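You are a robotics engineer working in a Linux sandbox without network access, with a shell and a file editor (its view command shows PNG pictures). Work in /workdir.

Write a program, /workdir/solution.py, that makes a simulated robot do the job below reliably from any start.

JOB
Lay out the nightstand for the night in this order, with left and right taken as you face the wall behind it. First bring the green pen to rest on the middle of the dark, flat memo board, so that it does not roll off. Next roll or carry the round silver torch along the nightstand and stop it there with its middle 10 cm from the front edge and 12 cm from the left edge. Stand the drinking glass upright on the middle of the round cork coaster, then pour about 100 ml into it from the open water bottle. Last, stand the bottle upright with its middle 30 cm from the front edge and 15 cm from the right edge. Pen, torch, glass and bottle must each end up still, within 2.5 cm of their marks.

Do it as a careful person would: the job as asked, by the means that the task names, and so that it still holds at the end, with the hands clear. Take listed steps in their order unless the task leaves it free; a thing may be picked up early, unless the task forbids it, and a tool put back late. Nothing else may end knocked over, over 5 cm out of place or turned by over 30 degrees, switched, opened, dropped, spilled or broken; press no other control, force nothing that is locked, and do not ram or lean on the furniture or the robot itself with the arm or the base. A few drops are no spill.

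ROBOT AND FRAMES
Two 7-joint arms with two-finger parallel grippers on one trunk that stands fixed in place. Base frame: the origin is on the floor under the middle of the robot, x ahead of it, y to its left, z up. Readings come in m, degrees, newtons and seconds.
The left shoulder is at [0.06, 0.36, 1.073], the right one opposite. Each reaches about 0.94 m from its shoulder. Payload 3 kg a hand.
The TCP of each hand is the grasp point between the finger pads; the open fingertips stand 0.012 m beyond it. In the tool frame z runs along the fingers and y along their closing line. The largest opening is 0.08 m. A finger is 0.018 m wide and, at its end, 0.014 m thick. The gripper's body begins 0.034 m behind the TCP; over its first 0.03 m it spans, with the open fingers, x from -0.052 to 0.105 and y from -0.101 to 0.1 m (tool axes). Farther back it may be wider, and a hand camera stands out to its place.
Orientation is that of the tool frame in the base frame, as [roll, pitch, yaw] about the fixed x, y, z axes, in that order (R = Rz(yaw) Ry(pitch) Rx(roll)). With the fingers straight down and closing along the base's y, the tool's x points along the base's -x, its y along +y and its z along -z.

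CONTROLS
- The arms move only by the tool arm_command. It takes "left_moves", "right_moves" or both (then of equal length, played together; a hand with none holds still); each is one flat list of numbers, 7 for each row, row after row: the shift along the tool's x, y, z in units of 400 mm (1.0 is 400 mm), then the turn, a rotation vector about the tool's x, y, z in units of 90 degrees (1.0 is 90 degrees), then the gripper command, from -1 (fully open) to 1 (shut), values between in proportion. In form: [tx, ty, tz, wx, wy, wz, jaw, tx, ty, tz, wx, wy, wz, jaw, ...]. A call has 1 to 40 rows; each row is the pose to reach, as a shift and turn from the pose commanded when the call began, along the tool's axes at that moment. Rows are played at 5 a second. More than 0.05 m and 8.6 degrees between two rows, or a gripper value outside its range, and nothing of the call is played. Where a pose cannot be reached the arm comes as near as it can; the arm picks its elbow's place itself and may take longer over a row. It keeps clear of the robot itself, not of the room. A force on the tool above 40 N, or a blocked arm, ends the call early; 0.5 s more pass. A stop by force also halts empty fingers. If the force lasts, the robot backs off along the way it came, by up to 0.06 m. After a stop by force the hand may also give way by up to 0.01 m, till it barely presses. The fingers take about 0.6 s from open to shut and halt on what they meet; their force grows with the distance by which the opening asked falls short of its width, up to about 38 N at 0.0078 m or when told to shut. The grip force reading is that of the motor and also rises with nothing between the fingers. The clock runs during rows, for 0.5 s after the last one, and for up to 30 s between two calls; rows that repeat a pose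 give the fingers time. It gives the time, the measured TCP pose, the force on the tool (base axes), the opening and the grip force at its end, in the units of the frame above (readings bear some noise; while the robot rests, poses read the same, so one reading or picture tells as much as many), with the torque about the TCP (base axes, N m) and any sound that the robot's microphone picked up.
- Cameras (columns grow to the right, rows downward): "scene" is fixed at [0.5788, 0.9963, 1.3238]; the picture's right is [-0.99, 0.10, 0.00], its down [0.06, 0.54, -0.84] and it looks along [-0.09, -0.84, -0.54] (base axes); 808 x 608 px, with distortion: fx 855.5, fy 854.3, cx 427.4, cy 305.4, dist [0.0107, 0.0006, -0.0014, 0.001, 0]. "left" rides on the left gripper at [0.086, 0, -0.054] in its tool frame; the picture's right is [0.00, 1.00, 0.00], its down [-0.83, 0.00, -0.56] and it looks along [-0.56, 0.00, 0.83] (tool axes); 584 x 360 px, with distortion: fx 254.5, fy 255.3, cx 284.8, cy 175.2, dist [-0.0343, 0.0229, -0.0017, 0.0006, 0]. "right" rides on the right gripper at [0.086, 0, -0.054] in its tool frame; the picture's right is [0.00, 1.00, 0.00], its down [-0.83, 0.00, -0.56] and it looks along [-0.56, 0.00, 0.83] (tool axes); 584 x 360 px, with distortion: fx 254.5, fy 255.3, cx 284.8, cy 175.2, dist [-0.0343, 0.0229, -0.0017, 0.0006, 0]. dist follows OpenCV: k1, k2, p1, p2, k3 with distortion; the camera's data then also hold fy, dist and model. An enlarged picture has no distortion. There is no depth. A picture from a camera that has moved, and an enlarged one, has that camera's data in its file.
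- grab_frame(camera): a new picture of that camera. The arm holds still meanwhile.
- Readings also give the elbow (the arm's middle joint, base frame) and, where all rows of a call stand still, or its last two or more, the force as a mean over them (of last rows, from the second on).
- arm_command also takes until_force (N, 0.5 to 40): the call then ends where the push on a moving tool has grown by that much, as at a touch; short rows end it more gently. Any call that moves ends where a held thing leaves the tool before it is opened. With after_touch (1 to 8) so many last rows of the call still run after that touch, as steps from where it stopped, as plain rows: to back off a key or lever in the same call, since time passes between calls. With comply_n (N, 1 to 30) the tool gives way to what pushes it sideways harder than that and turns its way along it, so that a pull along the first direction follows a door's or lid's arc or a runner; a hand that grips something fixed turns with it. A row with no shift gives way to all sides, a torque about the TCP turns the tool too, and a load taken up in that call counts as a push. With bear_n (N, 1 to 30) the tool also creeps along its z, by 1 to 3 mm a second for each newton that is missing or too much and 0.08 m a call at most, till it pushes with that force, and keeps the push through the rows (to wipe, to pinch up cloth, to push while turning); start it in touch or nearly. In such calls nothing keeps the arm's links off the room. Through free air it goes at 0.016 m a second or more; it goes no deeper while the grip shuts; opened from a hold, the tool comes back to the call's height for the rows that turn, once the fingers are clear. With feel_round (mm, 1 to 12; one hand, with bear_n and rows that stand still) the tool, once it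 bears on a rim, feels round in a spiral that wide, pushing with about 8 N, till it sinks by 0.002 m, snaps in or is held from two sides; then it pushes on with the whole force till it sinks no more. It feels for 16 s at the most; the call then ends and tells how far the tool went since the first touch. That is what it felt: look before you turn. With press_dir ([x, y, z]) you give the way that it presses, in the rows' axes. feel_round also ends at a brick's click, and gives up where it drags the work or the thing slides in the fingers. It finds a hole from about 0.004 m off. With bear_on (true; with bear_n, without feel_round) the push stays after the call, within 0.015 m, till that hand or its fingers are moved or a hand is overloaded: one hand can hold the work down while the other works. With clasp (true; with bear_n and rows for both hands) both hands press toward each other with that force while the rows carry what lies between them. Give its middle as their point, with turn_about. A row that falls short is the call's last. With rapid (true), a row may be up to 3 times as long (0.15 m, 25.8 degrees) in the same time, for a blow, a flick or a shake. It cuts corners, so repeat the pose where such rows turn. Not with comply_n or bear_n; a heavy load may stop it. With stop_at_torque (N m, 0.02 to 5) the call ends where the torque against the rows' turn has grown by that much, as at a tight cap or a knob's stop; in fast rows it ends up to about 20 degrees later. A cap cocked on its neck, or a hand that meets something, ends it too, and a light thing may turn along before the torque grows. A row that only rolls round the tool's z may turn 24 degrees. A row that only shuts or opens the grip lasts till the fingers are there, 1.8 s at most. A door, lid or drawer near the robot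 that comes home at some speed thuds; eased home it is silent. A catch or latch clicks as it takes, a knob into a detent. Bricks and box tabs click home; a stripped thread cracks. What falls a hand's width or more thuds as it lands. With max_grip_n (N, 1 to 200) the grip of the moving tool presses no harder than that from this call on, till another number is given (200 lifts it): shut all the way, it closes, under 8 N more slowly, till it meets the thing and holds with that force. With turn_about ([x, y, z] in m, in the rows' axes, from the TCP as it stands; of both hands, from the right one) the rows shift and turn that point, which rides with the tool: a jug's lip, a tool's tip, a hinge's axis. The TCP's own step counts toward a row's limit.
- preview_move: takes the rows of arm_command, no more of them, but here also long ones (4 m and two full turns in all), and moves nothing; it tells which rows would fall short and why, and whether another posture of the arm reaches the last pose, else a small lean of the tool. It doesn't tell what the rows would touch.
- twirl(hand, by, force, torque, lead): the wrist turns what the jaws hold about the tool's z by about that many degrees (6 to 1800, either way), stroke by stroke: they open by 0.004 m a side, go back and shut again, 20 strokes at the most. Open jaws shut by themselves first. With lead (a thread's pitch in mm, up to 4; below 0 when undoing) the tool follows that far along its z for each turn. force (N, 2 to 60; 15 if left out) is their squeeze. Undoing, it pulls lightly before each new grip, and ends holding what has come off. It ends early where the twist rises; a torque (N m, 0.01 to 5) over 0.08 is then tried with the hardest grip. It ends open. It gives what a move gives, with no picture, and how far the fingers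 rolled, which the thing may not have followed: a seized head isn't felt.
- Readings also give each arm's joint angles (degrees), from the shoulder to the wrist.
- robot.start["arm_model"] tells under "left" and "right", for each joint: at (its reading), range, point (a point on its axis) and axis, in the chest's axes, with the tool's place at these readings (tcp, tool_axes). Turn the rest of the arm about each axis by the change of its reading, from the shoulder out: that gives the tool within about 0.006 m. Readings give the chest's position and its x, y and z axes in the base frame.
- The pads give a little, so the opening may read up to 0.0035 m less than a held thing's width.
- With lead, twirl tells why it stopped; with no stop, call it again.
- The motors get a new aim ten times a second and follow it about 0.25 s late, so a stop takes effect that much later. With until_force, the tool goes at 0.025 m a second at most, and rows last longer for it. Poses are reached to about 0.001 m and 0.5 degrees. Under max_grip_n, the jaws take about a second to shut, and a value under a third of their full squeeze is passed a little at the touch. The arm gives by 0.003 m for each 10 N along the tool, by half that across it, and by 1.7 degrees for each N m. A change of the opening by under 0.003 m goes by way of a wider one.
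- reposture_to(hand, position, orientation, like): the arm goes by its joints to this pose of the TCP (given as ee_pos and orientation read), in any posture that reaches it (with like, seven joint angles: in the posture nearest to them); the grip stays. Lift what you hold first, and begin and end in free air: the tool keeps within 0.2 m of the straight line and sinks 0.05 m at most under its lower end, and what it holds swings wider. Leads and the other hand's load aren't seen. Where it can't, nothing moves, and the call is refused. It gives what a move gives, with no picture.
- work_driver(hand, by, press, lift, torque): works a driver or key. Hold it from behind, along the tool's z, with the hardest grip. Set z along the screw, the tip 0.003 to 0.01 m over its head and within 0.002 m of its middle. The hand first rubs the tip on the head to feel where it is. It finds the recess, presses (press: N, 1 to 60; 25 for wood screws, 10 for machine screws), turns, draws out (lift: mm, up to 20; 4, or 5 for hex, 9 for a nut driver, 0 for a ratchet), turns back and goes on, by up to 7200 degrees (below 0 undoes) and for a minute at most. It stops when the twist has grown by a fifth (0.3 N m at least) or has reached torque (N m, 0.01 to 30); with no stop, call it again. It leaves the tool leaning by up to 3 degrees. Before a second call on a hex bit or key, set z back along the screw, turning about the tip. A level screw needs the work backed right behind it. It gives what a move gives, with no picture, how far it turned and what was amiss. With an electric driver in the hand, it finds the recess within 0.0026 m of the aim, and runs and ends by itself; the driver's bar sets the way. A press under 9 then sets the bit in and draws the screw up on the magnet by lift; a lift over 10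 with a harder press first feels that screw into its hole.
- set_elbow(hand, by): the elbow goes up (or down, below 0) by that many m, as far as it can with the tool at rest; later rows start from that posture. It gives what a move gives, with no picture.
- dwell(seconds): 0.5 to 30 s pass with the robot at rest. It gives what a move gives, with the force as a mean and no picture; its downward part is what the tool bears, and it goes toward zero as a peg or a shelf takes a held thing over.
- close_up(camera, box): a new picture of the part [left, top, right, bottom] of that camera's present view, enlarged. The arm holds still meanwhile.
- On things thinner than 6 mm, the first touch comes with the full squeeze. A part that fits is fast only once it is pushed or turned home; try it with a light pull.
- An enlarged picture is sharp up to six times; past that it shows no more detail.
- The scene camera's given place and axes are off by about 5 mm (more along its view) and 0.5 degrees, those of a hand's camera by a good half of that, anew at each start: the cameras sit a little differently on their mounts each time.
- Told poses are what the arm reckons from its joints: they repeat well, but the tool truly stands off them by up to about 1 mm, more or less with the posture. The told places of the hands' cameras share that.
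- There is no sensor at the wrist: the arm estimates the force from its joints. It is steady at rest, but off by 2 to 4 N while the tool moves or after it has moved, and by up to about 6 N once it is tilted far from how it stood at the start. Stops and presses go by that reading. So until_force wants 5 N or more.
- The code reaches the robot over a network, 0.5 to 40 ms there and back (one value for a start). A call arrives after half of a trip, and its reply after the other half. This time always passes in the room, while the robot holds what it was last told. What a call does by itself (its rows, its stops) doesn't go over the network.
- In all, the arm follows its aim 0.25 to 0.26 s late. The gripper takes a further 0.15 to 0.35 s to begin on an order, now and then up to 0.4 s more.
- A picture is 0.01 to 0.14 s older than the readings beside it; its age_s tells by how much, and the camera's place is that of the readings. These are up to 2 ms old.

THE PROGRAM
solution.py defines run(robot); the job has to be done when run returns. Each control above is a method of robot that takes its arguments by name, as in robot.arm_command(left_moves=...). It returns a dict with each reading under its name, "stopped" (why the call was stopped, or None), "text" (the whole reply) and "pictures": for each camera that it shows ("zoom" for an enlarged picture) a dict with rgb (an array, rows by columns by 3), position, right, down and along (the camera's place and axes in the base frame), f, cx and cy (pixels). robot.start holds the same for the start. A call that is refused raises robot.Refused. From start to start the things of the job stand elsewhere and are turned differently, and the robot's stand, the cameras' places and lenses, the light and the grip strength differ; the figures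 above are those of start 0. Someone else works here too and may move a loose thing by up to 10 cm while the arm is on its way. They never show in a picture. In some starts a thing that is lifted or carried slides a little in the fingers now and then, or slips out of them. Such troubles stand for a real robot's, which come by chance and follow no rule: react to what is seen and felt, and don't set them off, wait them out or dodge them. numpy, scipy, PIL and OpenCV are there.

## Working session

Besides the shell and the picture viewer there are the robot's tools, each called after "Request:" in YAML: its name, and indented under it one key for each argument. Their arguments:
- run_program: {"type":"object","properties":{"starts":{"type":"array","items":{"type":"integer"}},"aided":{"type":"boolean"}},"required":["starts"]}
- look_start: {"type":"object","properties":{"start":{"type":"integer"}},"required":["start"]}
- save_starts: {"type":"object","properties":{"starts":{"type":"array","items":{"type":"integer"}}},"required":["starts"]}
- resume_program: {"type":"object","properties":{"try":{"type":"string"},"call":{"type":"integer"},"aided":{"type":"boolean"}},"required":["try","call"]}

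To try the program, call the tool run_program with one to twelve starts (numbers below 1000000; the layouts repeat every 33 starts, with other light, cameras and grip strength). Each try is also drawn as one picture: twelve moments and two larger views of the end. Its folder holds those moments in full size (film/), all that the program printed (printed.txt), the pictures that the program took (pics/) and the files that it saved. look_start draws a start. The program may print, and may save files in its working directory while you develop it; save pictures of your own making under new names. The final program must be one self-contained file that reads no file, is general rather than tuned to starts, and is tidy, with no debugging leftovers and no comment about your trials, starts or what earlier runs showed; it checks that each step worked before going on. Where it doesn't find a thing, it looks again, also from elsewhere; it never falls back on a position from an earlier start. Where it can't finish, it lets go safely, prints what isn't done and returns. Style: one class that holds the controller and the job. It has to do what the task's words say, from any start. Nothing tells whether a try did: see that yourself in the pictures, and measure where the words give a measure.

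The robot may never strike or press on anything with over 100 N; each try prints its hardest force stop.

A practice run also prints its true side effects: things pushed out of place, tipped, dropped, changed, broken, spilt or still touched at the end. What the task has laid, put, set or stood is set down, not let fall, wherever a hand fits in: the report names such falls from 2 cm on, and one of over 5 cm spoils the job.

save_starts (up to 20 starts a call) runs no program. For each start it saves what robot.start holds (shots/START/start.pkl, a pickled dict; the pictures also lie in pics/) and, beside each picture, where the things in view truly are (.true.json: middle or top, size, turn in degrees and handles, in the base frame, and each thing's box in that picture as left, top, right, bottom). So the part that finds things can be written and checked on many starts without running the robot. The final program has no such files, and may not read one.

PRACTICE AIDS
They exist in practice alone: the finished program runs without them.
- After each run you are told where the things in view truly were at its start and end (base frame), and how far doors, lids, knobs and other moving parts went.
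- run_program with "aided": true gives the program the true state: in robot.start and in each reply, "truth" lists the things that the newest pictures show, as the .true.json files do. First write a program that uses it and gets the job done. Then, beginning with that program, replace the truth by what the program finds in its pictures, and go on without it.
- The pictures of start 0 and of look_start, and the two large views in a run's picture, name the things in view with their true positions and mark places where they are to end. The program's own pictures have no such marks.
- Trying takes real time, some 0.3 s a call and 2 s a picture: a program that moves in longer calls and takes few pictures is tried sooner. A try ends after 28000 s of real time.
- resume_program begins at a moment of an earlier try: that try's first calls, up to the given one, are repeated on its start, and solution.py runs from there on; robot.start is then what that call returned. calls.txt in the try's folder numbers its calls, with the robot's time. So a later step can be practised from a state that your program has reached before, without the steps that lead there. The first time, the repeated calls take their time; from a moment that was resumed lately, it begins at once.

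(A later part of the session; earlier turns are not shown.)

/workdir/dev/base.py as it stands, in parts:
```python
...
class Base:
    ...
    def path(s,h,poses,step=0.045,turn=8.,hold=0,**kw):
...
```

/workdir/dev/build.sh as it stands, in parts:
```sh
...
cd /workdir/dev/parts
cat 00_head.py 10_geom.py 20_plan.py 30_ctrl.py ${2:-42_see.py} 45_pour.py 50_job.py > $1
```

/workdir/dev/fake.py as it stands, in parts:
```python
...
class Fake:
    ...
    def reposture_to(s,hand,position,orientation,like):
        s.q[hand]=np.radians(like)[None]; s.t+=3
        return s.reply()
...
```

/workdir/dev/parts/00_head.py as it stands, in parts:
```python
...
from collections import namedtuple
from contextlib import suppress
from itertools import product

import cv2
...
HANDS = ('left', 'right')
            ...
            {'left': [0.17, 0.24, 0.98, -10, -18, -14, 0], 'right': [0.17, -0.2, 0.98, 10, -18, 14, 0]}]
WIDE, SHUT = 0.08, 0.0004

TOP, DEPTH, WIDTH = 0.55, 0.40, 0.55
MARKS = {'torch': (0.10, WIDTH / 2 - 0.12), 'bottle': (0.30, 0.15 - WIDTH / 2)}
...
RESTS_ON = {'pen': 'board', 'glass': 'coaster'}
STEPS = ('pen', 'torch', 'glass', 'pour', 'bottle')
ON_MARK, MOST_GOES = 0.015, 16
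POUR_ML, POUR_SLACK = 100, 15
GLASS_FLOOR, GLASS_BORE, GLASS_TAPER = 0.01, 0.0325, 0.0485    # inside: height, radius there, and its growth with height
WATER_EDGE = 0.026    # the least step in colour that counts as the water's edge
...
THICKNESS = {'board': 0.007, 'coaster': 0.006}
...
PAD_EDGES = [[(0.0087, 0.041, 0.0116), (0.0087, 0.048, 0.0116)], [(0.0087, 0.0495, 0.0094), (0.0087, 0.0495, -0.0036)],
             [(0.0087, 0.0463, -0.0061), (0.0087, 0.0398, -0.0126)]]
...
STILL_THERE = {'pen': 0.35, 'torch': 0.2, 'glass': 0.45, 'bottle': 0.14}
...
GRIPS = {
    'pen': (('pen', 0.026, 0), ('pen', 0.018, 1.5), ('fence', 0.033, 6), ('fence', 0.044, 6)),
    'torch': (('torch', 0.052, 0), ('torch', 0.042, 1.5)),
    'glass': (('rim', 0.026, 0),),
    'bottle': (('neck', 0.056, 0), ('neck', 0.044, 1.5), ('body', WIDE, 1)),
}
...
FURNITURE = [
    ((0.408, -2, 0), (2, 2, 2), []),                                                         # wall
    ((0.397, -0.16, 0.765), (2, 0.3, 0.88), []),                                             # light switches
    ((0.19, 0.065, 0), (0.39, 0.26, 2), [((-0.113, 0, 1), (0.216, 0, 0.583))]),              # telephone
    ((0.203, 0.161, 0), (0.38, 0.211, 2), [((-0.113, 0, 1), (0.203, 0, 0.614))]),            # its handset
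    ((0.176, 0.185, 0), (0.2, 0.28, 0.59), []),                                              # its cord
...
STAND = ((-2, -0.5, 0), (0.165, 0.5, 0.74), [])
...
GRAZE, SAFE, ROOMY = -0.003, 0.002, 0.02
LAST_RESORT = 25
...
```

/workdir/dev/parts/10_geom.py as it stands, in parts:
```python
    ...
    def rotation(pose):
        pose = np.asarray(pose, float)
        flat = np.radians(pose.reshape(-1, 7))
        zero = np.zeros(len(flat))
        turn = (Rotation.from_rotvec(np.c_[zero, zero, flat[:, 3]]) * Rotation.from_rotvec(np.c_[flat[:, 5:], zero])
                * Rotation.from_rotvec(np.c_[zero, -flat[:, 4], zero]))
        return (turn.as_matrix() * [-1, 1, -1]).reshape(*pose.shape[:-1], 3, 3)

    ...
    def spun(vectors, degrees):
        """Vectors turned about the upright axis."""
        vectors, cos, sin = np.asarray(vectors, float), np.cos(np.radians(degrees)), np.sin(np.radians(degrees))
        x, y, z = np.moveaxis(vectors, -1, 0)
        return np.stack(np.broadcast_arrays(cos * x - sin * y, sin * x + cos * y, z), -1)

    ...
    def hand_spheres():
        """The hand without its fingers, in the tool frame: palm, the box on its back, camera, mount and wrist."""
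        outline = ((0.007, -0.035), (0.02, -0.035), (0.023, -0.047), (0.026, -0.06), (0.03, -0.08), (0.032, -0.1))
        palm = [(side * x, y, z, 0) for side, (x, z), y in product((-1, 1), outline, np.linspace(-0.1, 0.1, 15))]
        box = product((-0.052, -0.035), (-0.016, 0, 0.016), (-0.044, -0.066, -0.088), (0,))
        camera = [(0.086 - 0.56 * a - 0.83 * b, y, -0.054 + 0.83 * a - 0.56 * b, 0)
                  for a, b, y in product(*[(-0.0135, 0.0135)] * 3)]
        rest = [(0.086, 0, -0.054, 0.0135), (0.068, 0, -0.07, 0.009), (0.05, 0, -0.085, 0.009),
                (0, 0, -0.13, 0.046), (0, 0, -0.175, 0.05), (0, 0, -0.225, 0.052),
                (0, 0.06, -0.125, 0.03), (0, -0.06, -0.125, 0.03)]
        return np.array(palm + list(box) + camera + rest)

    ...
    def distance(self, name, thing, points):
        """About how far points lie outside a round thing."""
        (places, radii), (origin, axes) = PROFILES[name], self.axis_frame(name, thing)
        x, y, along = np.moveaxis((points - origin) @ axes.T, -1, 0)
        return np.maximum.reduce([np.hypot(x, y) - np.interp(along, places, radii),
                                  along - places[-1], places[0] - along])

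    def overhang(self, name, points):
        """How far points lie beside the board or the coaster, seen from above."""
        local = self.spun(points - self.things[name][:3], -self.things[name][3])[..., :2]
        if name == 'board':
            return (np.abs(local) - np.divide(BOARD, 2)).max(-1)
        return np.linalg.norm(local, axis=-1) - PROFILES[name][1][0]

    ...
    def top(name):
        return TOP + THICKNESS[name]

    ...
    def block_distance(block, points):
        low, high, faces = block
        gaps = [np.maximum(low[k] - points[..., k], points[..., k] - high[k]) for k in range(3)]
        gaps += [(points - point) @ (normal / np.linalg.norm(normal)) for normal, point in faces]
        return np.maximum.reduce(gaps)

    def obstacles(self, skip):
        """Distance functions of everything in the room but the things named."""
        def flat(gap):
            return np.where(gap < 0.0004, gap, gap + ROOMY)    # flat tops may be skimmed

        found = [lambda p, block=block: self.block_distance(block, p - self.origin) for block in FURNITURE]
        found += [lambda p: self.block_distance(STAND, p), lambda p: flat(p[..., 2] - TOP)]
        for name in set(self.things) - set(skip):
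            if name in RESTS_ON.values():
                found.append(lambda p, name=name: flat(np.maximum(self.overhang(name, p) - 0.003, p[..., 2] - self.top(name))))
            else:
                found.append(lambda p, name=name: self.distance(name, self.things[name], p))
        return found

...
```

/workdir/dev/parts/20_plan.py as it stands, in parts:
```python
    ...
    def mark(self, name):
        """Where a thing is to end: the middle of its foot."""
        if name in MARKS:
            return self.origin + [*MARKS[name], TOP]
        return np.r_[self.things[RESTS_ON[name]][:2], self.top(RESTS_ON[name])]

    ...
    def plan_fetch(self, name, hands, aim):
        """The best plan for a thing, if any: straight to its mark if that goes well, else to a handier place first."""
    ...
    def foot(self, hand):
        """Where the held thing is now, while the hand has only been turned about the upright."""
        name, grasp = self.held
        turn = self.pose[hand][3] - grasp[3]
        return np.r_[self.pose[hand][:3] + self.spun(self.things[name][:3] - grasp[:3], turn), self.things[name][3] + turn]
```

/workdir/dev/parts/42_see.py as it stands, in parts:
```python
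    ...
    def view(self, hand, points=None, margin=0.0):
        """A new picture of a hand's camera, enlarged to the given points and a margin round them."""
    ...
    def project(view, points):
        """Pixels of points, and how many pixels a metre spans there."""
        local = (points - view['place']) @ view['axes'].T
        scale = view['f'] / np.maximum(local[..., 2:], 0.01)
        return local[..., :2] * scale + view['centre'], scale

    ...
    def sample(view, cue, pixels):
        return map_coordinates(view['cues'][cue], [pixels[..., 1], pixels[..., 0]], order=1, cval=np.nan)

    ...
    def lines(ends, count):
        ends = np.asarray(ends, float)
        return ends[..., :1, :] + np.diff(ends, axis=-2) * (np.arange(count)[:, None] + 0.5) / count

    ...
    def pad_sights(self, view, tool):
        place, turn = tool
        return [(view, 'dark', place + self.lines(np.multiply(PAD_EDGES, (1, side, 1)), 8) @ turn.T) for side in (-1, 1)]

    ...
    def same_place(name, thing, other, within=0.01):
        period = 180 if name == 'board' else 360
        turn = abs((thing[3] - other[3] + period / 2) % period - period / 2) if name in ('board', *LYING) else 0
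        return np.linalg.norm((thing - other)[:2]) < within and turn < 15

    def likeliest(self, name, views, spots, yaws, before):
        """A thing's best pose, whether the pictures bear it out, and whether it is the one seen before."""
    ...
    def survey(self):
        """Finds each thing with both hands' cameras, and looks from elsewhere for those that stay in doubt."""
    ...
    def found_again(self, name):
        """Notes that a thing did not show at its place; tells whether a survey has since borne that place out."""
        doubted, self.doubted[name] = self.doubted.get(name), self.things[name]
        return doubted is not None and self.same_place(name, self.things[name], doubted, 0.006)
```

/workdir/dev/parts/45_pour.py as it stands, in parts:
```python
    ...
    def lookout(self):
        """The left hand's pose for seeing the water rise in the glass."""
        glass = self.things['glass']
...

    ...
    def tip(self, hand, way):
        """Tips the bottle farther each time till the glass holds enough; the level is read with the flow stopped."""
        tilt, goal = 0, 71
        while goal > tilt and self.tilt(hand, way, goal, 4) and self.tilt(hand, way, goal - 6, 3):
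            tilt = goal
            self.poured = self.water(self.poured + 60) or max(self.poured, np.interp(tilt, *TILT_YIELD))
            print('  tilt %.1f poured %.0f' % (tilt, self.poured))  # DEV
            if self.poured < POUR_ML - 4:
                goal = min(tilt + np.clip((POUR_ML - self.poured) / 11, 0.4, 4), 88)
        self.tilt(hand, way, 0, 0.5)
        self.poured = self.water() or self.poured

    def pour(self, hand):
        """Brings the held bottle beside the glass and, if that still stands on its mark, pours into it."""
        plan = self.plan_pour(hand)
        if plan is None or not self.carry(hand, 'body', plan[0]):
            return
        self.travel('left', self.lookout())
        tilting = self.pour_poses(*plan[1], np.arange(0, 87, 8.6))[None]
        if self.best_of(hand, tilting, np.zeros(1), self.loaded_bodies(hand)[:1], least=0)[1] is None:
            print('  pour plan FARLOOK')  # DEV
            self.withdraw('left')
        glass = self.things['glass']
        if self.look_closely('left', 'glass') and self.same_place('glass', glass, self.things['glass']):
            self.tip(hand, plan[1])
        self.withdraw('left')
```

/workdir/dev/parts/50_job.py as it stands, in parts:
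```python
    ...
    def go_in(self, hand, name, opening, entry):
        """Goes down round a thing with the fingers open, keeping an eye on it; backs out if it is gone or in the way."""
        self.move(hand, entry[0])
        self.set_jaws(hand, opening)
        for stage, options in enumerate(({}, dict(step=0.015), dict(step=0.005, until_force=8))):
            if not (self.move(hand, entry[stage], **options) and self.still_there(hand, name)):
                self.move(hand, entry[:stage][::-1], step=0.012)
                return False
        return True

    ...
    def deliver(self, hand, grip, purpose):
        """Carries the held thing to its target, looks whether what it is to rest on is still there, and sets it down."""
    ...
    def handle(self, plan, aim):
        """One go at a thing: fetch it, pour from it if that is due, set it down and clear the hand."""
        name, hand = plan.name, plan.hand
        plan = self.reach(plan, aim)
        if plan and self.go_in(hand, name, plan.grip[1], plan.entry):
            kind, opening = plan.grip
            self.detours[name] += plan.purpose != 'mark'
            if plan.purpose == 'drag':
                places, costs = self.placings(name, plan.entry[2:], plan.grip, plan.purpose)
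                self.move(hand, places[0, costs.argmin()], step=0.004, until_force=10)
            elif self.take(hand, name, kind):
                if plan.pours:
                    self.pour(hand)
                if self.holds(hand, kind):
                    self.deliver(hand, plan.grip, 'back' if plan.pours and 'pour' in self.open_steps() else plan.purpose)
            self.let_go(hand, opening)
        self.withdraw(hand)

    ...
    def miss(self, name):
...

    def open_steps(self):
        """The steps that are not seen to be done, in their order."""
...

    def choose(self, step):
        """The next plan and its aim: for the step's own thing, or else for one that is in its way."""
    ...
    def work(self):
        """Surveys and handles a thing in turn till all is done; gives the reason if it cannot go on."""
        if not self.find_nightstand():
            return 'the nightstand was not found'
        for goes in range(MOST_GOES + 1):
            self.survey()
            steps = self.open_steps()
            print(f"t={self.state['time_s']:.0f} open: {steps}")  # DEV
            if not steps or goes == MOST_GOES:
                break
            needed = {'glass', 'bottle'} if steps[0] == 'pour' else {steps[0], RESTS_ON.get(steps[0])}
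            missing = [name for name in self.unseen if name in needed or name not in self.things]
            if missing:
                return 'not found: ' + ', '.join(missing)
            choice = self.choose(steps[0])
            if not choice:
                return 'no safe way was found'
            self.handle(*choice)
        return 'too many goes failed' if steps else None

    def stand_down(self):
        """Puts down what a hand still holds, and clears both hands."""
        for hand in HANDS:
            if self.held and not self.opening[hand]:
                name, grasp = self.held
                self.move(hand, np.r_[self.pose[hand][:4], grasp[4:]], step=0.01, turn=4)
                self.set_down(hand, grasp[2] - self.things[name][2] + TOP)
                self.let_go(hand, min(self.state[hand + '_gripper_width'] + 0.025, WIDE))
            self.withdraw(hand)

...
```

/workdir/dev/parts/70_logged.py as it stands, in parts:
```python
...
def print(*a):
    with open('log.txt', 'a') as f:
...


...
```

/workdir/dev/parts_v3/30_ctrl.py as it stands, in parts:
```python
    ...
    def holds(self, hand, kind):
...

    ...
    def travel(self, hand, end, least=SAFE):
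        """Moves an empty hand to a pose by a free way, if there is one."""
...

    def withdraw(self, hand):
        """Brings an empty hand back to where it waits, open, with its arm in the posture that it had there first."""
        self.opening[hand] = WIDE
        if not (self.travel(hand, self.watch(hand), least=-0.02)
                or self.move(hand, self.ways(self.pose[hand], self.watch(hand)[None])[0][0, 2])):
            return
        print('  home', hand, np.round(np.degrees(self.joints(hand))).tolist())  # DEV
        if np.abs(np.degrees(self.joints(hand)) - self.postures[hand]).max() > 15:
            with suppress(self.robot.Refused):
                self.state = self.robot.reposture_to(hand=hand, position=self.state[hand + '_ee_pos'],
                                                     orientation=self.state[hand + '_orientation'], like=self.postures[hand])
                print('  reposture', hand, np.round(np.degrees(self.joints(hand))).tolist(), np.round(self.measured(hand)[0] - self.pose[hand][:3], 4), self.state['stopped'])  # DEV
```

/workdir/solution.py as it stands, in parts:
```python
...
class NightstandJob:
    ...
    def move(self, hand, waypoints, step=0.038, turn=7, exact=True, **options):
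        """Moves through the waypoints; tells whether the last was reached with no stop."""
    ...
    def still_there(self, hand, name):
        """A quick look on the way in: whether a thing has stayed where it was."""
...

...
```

```bash
cd /workdir/dev; python3 - <<'E'
def sub(p,a,b):
    s=open(p).read(); assert s.count(a)==1,(p,a,s.count(a)); open(p,'w').write(s.replace(a,b))
sub('parts/45_pour.py',"POUR_ML - 4:","POUR_ML - 3:")
sub('parts/50_job.py',"""            if not (self.move(hand, entry[stage], **options) and self.still_there(hand, name)):
""","""            self.move(hand, entry[stage], **options)
            if np.linalg.norm((self.pose[hand] - entry[stage])[:3]) > 0.0015 or not self.still_there(hand, name):
""")
E
cat > final.sh <<'E'
#!/bin/sh
/workdir/dev/build.sh /tmp/all.py
grep -v '# DEV$' /tmp/all.py | cat -s > ${1:-/workdir/solution.py}
python3 - ${1:-/workdir/solution.py} <<'P'
import sys,re
s=open(sys.argv[1]).read().strip()+'\n'
s=s.replace('\n\nclass ','\n\n\nclass ').replace('\n\ndef run','\n\n\ndef run')
open(sys.argv[1],'w').write(s)
P
E
sh final.sh /tmp/final.py; wc /tmp/final.py; python3 -m pyflakes /tmp/final.py 2>&1 | head; awk 'length>120' /tmp/final.py | wc -l;  awk 'length>120 {print FNR": "$0}' /tmp/final.py; grep -n "print\|note" /tmp/final.py
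```

```text
 1150  8106 69067 /tmp/final.py
python3.13: No module named pyflakes
35
33: GLASS_FLOOR, GLASS_BORE, GLASS_TAPER = 0.01, 0.0325, 0.0485    # inside: height, radius there, and its growth with height
35: TILT_YIELD = ((66, 71, 75, 79, 82, 86), (0, 24, 42, 72, 102, 145))    # ml that have run out of the bottle at these tilts
300:                 found.append(lambda p, name=name: flat(np.maximum(self.overhang(name, p) - 0.003, p[..., 2] - self.top(name))))
327:         return [lambda p, gap=gap, ease=max(0.013 - gap(skin).min(), 0): gap(p) + ease for gap in self.obstacles({name})]
348:         return np.where(gap < least, np.inf, 12 * (1 - np.minimum(gap, ROOMY) / ROOMY) ** 3 + LAST_RESORT * (gap < SAFE))
382:         """A few ways of the empty hand from a pose to each of some poses, straight or through free air, and their lengths."""
408:             for heading, along, pitch, lean, skew in product(lengthwise, np.arange(-3, 3) * 0.015, (0, -12, 12, -24, -35),
417:                 rows.append([*self.spun([along, 0, 0.017 + raised + abs(lean) / 6000], thing[3]), heading, pitch, lean, 0,
425:                 rows.append([*self.spun([0.002 * (pitch < -50), 0, 0.16], heading), heading, pitch, 0, 0, (pitch / 40) ** 2])
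516:                 choices.append((extra + 6 + 4 * self.detours[name] * (not pours), hand, (kind, opening), 'aside', pours))
547:                     options.append([start, first, np.r_[places[n], (first + share * (last - first))[3:]], last, *tails[k]])
558:         return np.r_[self.pose[hand][:3] + self.spun(self.things[name][:3] - grasp[:3], turn), self.things[name][3] + turn]
581:             misses = np.linalg.norm(path[:, :3] - place, axis=1) + 0.1 * np.linalg.norm(self.rotation(path) - axes, axis=(1, 2))
626:                                                      orientation=self.state[hand + '_orientation'], like=self.postures[hand])
659:         return dict(place=np.array(picture['position']), f=picture['f'], centre=np.array([picture['cx'], picture['cy']]),
717:         return pixels, normals * np.sign(outward) / lengths, np.minimum(lengths[..., 0] * curves.shape[-2] / 12, 1), scale
744:                 inner, outer = (self.sample(view, cue, pixels[..., None, :] + normals[..., None, :] * (offsets + side)[..., None])
762:         return [(view, 'dark', place + self.lines(np.multiply(PAD_EDGES, (1, side, 1)), 8) @ turn.T) for side in (-1, 1)]
774:             moved = [(view, cue, curves - (shifts @ view['axes'])[:, None, None]) for _, cue, curves in self.pad_sights(view, tool)]
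808:         within, beside = sum(np.nan_to_num(self.sample(view, cue, self.project(view, middles + rings)[0])) for view in views)
821:             scores[(np.linalg.norm(things - thing, axis=1) < 40) & (np.linalg.norm((things - thing)[:, :2], axis=1) < 0.015)] = -1
876:         thing, sure, again = self.likeliest(name, [self.view(hand)], known[:2] + grid, known[3] + np.arange(-30, 31, 7.5), known)
886:         return agreement > STILL_THERE[name] and self.same_place(name, thing, self.things[name], 0.02) or self.found_again(name)
922:         foot, eye = self.things['glass'][:3] + (0, 0, 0.03), self.lookout()[:3] + self.rotation(self.lookout()) @ (0.086, 0, -0.054)
955:         if not (self.move(hand, poses, step=0.012, turn=1 if 0 < end - start < 10 else 4.5) and self.holds(hand, 'body')):
1001:         """Goes down round a thing with the fingers open, keeping an eye on it; backs out if it is gone or in the way."""
1025:         """Lowers the held thing till it stands: near the height reckoned for the hand, or where it will sink no more."""
1035:         return self.move(hand, way[1], step=0.005) and self.move(hand, way[2:], step=0.014, turn=5) and self.holds(hand, kind)
1038:         """Carries the held thing to its target, looks whether what it is to rest on is still there, and sets it down."""
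1071:                     self.deliver(hand, plan.grip, 'back' if plan.pours and 'pour' in self.open_steps() else plan.purpose)
1082:         done = {name: {name, RESTS_ON.get(name, name)} <= set(self.things) and self.miss(name) < ON_MARK for name in GRIPS}
1092:         later = [other for other in STEPS[STEPS.index(step):] if other in GRIPS and other != name and self.detours[other] < 2]
1093:         for other in sorted(later, key=lambda other: (other not in crowding, np.linalg.norm((self.things[other] - self.things[name])[:2]))):
1094:             near = min(np.linalg.norm((self.things[other][:3] - place)[:2]) for place in (self.things[name][:3], self.mark(name)))
1104:         return [other for other in GRIPS if other != name and self.distance(other, self.things[other], skins).min(1).max() < 0.01]
1142:            print(f"Not done: {', '.join(self.open_steps())} ({trouble}).")
1144:            print(f'Done; the glass holds about {self.poured:.0f} ml.')
1146:            print('Not seen at the last look:', ', '.join(self.unseen))
```

```bash
cd /workdir/dev; cp -r parts parts_v4; python3 - <<'E'
import glob
files=['parts/'+n for n in('00_head.py','10_geom.py','20_plan.py','30_ctrl.py','42_see.py','45_pour.py','50_job.py')]
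def sub(a,b):
    hits=[p for p in files if a in open(p).read()]; assert len(hits)==1,(a,hits); s=open(hits[0]).read(); assert s.count(a)==1,a
    open(hits[0],'w').write(s.replace(a,b))
sub("""GLASS_FLOOR, GLASS_BORE, GLASS_TAPER = 0.01, 0.0325, 0.0485    # inside: height, radius there, and its growth with height
WATER_EDGE = 0.026    # the least step in colour that counts as the water's edge
TILT_YIELD = ((66, 71, 75, 79, 82, 86), (0, 24, 42, 72, 102, 145))    # ml that have run out of the bottle at these tilts
""","""# The inside of the glass: the height of its floor, its radius there, and how that grows with height.
GLASS_FLOOR, GLASS_BORE, GLASS_TAPER = 0.01, 0.0325, 0.0485
WATER_EDGE = 0.026    # the least step in colour that counts as the water's edge
TILT_YIELD = ((66, 71, 75, 79, 82, 86), (0, 24, 42, 72, 102, 145))    # tilts, and the ml that the bottle gives at each
""")
sub("STEPS = ('pen', 'torch', 'glass', 'pour', 'bottle')\n","""STEPS = ('pen', 'torch', 'glass', 'pour', 'bottle')
NEEDS = {'pen': ('pen', 'board'), 'torch': ('torch',), 'glass': ('glass', 'coaster'), 'pour': ('bottle', 'glass'),
         'bottle': ('bottle',)}
""")
sub("WIDE, SHUT = 0.08, 0.0004\n","WIDE, SHUT = 0.08, 0.0004\nCAMERA = (0.086, 0, -0.054)\n")
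sub("""        def flat(gap):
            return np.where(gap < 0.0004, gap, gap + ROOMY)    # flat tops may be skimmed

""","""        def flat(gap):
            return np.where(gap < 0.0004, gap, gap + ROOMY)    # flat tops may be skimmed

        def support(name):
            return lambda p: flat(np.maximum(self.overhang(name, p) - 0.003, p[..., 2] - self.top(name)))

""")
sub("""            if name in RESTS_ON.values():
                found.append(lambda p, name=name: flat(np.maximum(self.overhang(name, p) - 0.003, p[..., 2] - self.top(name))))
            else:
                found.append(lambda p, name=name: self.distance(name, self.things[name], p))
""","""            found.append(support(name) if name in THICKNESS else partial(self.distance, name, self.things[name]))
""")
sub("found = [lambda p, block=block: self.block_distance(block, p - self.origin) for block in FURNITURE]\n        found += [lambda p: self.block_distance(STAND, p),","found = [lambda p, block=block: self.block_distance(block, p - self.origin) for block in FURNITURE]\n        found += [partial(self.block_distance, STAND),")
sub("from contextlib import suppress\n","from contextlib import suppress\nfrom functools import partial\n")
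sub("""        return [lambda p, gap=gap, ease=max(0.013 - gap(skin).min(), 0): gap(p) + ease for gap in self.obstacles({name})]""",
"""        return [lambda p, gap=gap, ease=max(0.013 - gap(skin).min(), 0): gap(p) + ease
                for gap in self.obstacles({name})]""")
sub("""        camera = [(0.086 - 0.56 * a - 0.83 * b, y, -0.054 + 0.83 * a - 0.56 * b, 0)""","""        camera = [(CAMERA[0] - 0.56 * a - 0.83 * b, y, CAMERA[2] + 0.83 * a - 0.56 * b, 0)""")
sub("rest = [(0.086, 0, -0.054, 0.0135),","rest = [(*CAMERA, 0.0135),")
sub("""        return np.where(gap < least, np.inf, 12 * (1 - np.minimum(gap, ROOMY) / ROOMY) ** 3 + LAST_RESORT * (gap < SAFE))""",
"""        cost = 12 * (1 - np.minimum(gap, ROOMY) / ROOMY) ** 3 + LAST_RESORT * (gap < SAFE)
        return np.where(gap < least, np.inf, cost)""")
sub('"""A few ways of the empty hand from a pose to each of some poses, straight or through free air, and their lengths."""','"""A few ways of the empty hand to each of some poses, straight or through free air, and their lengths."""')
sub("""            for heading, along, pitch, lean, skew in product(lengthwise, np.arange(-3, 3) * 0.015, (0, -12, 12, -24, -35),
                                                             (0, -4, 4), askew):""","""            for heading, along, pitch, lean, skew in product(lengthwise, np.arange(-3, 3) * 0.015,
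                                                             (0, -12, 12, -24, -35), (0, -4, 4), askew):""")
sub("""                rows.append([*self.spun([along, 0, 0.017 + raised + abs(lean) / 6000], thing[3]), heading, pitch, lean, 0,
""","""                height = 0.017 + raised + abs(lean) / 6000
                rows.append([*self.spun([along, 0, height], thing[3]), heading, pitch, lean, 0,
""")
sub("""                rows.append([*self.spun([0.002 * (pitch < -50), 0, 0.16], heading), heading, pitch, 0, 0, (pitch / 40) ** 2])""",
"""                rows.append([*self.spun([0.002 * (pitch < -50), 0, 0.16], heading), heading, pitch, 0, 0,
                             (pitch / 40) ** 2])""")
sub("""                choices.append((extra + 6 + 4 * self.detours[name] * (not pours), hand, (kind, opening), 'aside', pours))""",
"""                detour = 6 + 4 * self.detours[name] * (not pours)
                choices.append((extra + detour, hand, (kind, opening), 'aside', pours))""")
sub("""                    options.append([start, first, np.r_[places[n], (first + share * (last - first))[3:]], last, *tails[k]])""",
"""                    via = np.r_[places[n], (first + share * (last - first))[3:]]
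                    options.append([start, first, via, last, *tails[k]])""")
sub("""        turn = self.pose[hand][3] - grasp[3]
        return np.r_[self.pose[hand][:3] + self.spun(self.things[name][:3] - grasp[:3], turn), self.things[name][3] + turn]""",
"""        thing, turn = self.things[name], self.pose[hand][3] - grasp[3]
        return np.r_[self.pose[hand][:3] + self.spun(thing[:3] - grasp[:3], turn), thing[3] + turn]""")
sub("""            misses = np.linalg.norm(path[:, :3] - place, axis=1) + 0.1 * np.linalg.norm(self.rotation(path) - axes, axis=(1, 2))""",
"""            misses = (np.linalg.norm(path[:, :3] - place, axis=1)
                      + 0.1 * np.linalg.norm(self.rotation(path) - axes, axis=(1, 2)))""")
sub("""                self.state = self.robot.reposture_to(hand=hand, position=self.state[hand + '_ee_pos'],
                                                     orientation=self.state[hand + '_orientation'], like=self.postures[hand])""",
"""                self.state = self.robot.reposture_to(hand=hand, position=self.state[hand + '_ee_pos'],
                                                     orientation=self.state[hand + '_orientation'],
                                                     like=self.postures[hand])""")
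sub("""        return dict(place=np.array(picture['position']), f=picture['f'], centre=np.array([picture['cx'], picture['cy']]),
                    axes=np.array([picture['right'], picture['down'], picture['along']]))""",
"""        return dict(place=np.array(picture['position']), axes=np.array([picture[k] for k in ('right', 'down', 'along')]),
                    f=picture['f'], centre=np.array([picture['cx'], picture['cy']]))""".replace("dict(place=np.array(picture['position']), axes=np.array([picture[k] for k in ('right', 'down', 'along')]),\n                    f=","dict(axes=np.array([picture['right'], picture['down'], picture['along']]), f=picture['f'],\n                    place=np.array(picture['position']), X").replace("Xpicture['f'], ",""))
sub("""        return pixels, normals * np.sign(outward) / lengths, np.minimum(lengths[..., 0] * curves.shape[-2] / 12, 1), scale""",
"""        weights = np.minimum(lengths[..., 0] * curves.shape[-2] / 12, 1)
        return pixels, normals * np.sign(outward) / lengths, weights, scale""")
sub("""                inner, outer = (self.sample(view, cue, pixels[..., None, :] + normals[..., None, :] * (offsets + side)[..., None])
                                for side in (-1, 1))""","""                across = pixels[..., None, :] + normals[..., None, :] * offsets[..., None]
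                inner, outer = (self.sample(view, cue, across + side * normals[..., None, :]) for side in (-1, 1))""")
sub("""        return [(view, 'dark', place + self.lines(np.multiply(PAD_EDGES, (1, side, 1)), 8) @ turn.T) for side in (-1, 1)]""",
"""        return [(view, 'dark', place + (self.lines(PAD_EDGES, 8) * (1, side, 1)) @ turn.T) for side in (-1, 1)]""")
sub("""            moved = [(view, cue, curves - (shifts @ view['axes'])[:, None, None]) for _, cue, curves in self.pad_sights(view, tool)]""",
"""            moved = [(view, cue, curves - (shifts @ view['axes'])[:, None, None])
                     for _, cue, curves in self.pad_sights(view, tool)]""")
sub("""        within, beside = sum(np.nan_to_num(self.sample(view, cue, self.project(view, middles + rings)[0])) for view in views)""",
"""        within, beside = np.nansum([self.sample(view, cue, self.project(view, middles + rings)[0]) for view in views], 0)""".replace("np.nansum([self.sample(view, cue, self.project(view, middles + rings)[0]) for view in views], 0)","sum(np.nan_to_num(self.sample(view, cue, self.project(view, middles + rings)[0]))\n                             for view in views)"))
sub("""            scores[(np.linalg.norm(things - thing, axis=1) < 40) & (np.linalg.norm((things - thing)[:, :2], axis=1) < 0.015)] = -1""",
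"""            apart = things - thing
            scores[(np.hypot(apart[:, 0], apart[:, 1]) < 0.015) & (np.abs(apart[:, 3]) < 40)] = -1""")
sub("""        thing, sure, again = self.likeliest(name, [self.view(hand)], known[:2] + grid, known[3] + np.arange(-30, 31, 7.5), known)""",
"""        yaws = known[3] + np.arange(-30, 31, 7.5)
        thing, sure, again = self.likeliest(name, [self.view(hand)], known[:2] + grid, yaws, known)""")
sub("""        return agreement > STILL_THERE[name] and self.same_place(name, thing, self.things[name], 0.02) or self.found_again(name)""",
"""        if agreement > STILL_THERE[name] and self.same_place(name, thing, self.things[name], 0.02):
            return True
        return self.found_again(name)""")
sub("""        foot, eye = self.things['glass'][:3] + (0, 0, 0.03), self.lookout()[:3] + self.rotation(self.lookout()) @ (0.086, 0, -0.054)""",
"""        foot, eye = self.things['glass'][:3] + (0, 0, 0.03), self.lookout()[:3] + self.rotation(self.lookout()) @ CAMERA""")
sub("""        if not (self.move(hand, poses, step=0.012, turn=1 if 0 < end - start < 10 else 4.5) and self.holds(hand, 'body')):""",
"""        pace = 1 if 0 < end - start < 10 else 4.5
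        if not (self.move(hand, poses, step=0.012, turn=pace) and self.holds(hand, 'body')):""")
sub('"""Goes down round a thing with the fingers open, keeping an eye on it; backs out if it is gone or in the way."""','"""Goes down round a thing with open fingers, keeping an eye on it; backs out if it is gone or in the way."""')
sub('"""Lowers the held thing till it stands: near the height reckoned for the hand, or where it will sink no more."""','"""Lowers the held thing till it stands: near the height reckoned for the hand, or where it sinks no more."""')
sub("""        return self.move(hand, way[1], step=0.005) and self.move(hand, way[2:], step=0.014, turn=5) and self.holds(hand, kind)""",
"""        \"\"\"Lifts the held thing and takes it along a way; tells whether it got there, still held.\"\"\"
        return (self.move(hand, way[1], step=0.005) and self.move(hand, way[2:], step=0.014, turn=5)
                and self.holds(hand, kind))""")
sub('"""Carries the held thing to its target, looks whether what it is to rest on is still there, and sets it down."""','"""Carries the held thing to its target, looks whether its support is still there, and sets it down."""')
sub("""                if plan.pours:
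                    self.pour(hand)
                if self.holds(hand, kind):
                    self.deliver(hand, plan.grip, 'back' if plan.pours and 'pour' in self.open_steps() else plan.purpose)
""","""                unpoured = plan.pours and not self.pour(hand)
                if self.holds(hand, kind):
                    self.deliver(hand, plan.grip, 'back' if unpoured else plan.purpose)
""")
sub('''        """Brings the held bottle beside the glass and, if that still stands on its mark, pours into it."""''','''        """Brings the held bottle beside the glass and, if that still stands there, pours; tells whether enough ran."""''')
sub("""plan[0]):
            return
        self.travel('left', self.lookout())""","""plan[0]):
            return False
        self.travel('left', self.lookout())""")
sub("""            self.tip(hand, plan[1])
        self.withdraw('left')
""","""            self.tip(hand, plan[1])
        self.withdraw('left')
        return 'pour' not in self.open_steps()
""")
sub("""        done = {name: {name, RESTS_ON.get(name, name)} <= set(self.things) and self.miss(name) < ON_MARK for name in GRIPS}""",
"""        done = {name: set(NEEDS[name]) <= set(self.things) and self.miss(name) < ON_MARK for name in GRIPS}""")
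sub("""        later = [other for other in STEPS[STEPS.index(step):] if other in GRIPS and other != name and self.detours[other] < 2]
        for other in sorted(later, key=lambda other: (other not in crowding, np.linalg.norm((self.things[other] - self.things[name])[:2]))):
            near = min(np.linalg.norm((self.things[other][:3] - place)[:2]) for place in (self.things[name][:3], self.mark(name)))
            clearing = near < 0.18 and self.plan_fetch(other, HANDS, 'aside')
""","""        ends = np.array([self.things[name][:2], self.mark(name)[:2]])
        gaps = {other: np.linalg.norm(ends - self.things[other][:2], axis=1) for other in STEPS[STEPS.index(step):]
                if other in GRIPS and other != name and self.detours[other] < 2}
        for other in sorted(gaps, key=lambda other: (other not in crowding, gaps[other][0])):
            clearing = gaps[other].min() < 0.18 and self.plan_fetch(other, HANDS, 'aside')
""")
sub("""        return [other for other in GRIPS if other != name and self.distance(other, self.things[other], skins).min(1).max() < 0.01]""",
"""        return [other for other in GRIPS
                if other != name and self.distance(other, self.things[other], skins).min(1).max() < 0.01]""")
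s=open('parts/50_job.py').read(); a=s.index("        for goes in range(MOST_GOES + 1):"); b=s.index("    def stand_down")
s=s[:a]+'''        handled = None
        for goes in range(MOST_GOES + 1):
            self.survey()
            steps = self.open_steps()
            print(f"t={self.state['time_s']:.0f} open: {steps}")  # DEV
            needed = {handled, *(NEEDS[steps[0]] if steps else ())}
            missing = [name for name in self.unseen if name in needed or name not in self.things]
            if missing:
                self.things = {name: thing for name, thing in self.things.items() if name not in missing}
                return 'not found: ' + ', '.join(missing)
            if not steps or goes == MOST_GOES:
                break
            choice = self.choose(steps[0])
            if not choice:
                return 'no safe way was found'
            self.handle(*choice)
            handled = choice[0].name
        return 'too many goes failed' if steps else None

'''+s[b:]
open('parts/50_job.py','w').write(s)
E
sh final.sh /tmp/final.py; awk 'length>120 {print FNR": "$0}' /tmp/final.py; grep -n -A2 "def read_camera" /tmp/final.py; bash dry.sh 0 4 18 25 26 28 | cut -c1-200
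```

```text
671:    def read_camera(picture):
672-        return dict(axes=np.array([picture['right'], picture['down'], picture['along']]), f=picture['f'],
673-                    place=np.array(picture['position']), centre=np.array([picture['cx'], picture['cy']]))
 0 | pen R 0.2 h90 p0 c7 | tor R 1.0 h90 p0 c8 | gla L 0.4 h-85 p15 c9 | bot R body 6.2 h186 p-64 c15 P[174,65]g10e20v20 c13 > [] sim 159 cpu 6
 4 | pen L 1.1 h-90 p0 c8 | tor L 1.0 h-90 p0 c8 | gla L 0.0 h45 p0 c9 | bot R neck aside 6.6 h5 p30 c11 | bot R body 3.4 h186 p-58 c13 P[186,65]g10e17v20 c12 > [] sim 182 cpu 9
18 | pen L n 9.7 h-90 p0 c19^39 | tor L 1.0 h-90 p0 c7 | gla L 0.0 h25 p0 c9 | bot L neck aside 8.4 h-5 p42 c14 | bot R body 3.7 h186 p-58 c12 P[186,65]g10e18v20 c12 > [] sim 184 cpu 11
25 | pen L 0.0 h-90 p0 c6 | tor R 1.0 h90 p0 c8 | gla R 1.0 h-25 p28 c10 | bot R neck aside 16.0 h162 p-78 c17 | bot R body 1.4 h174 p-70 c14 P[198,65]g10e14v20 c12 > [] sim 199 cpu 5
26 | pen L drag 9.9 h-135 p-12 | pen L 3.3 h-90 p0 c10 | tor L 1.0 h-90 p0 c7 | gla L 0.3 h-75 p15 c9 | bot R body 3.1 h156 p-58 c14 P[162,65]g10e22v20 c12 > [] sim 182 cpu 9
28 | pen L 0.4 h-90 p0 c6 | tor R 1.0 h90 p0 c8 | bot R neck aside 7.0 h-5 p30 c12 | gla L 3.4 h-5 p28 c11 | bot R body 2.2 h144 p-58 c12 P[162,50]g10e30v19 c12 > [] sim 188 cpu 5
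```

```bash
cd /workdir/dev; sh final.sh; cp /workdir/solution.py /workdir/dev/final_v1.py; python3 -c "
import ast,sys; s=open('/workdir/solution.py').read(); t=ast.parse(s)
names={n.id for n in ast.walk(t) if isinstance(n,ast.Name) and isinstance(n.ctx,ast.Load)}|{n.attr for n in ast.walk(t) if isinstance(n,ast.Attribute) and isinstance(n.ctx,ast.Load)}
defs={n.id for n in ast.walk(t) if isinstance(n,ast.Name) and isinstance(n.ctx,ast.Store)}|{n.name for n in ast.walk(t) if isinstance(n,ast.FunctionDef)}
print('unused',defs-names)"; grep -c "truth\|DEV\|pickle\|open(" /workdir/solution.py
```

```text
unused {'_', '__init__'}
0
```

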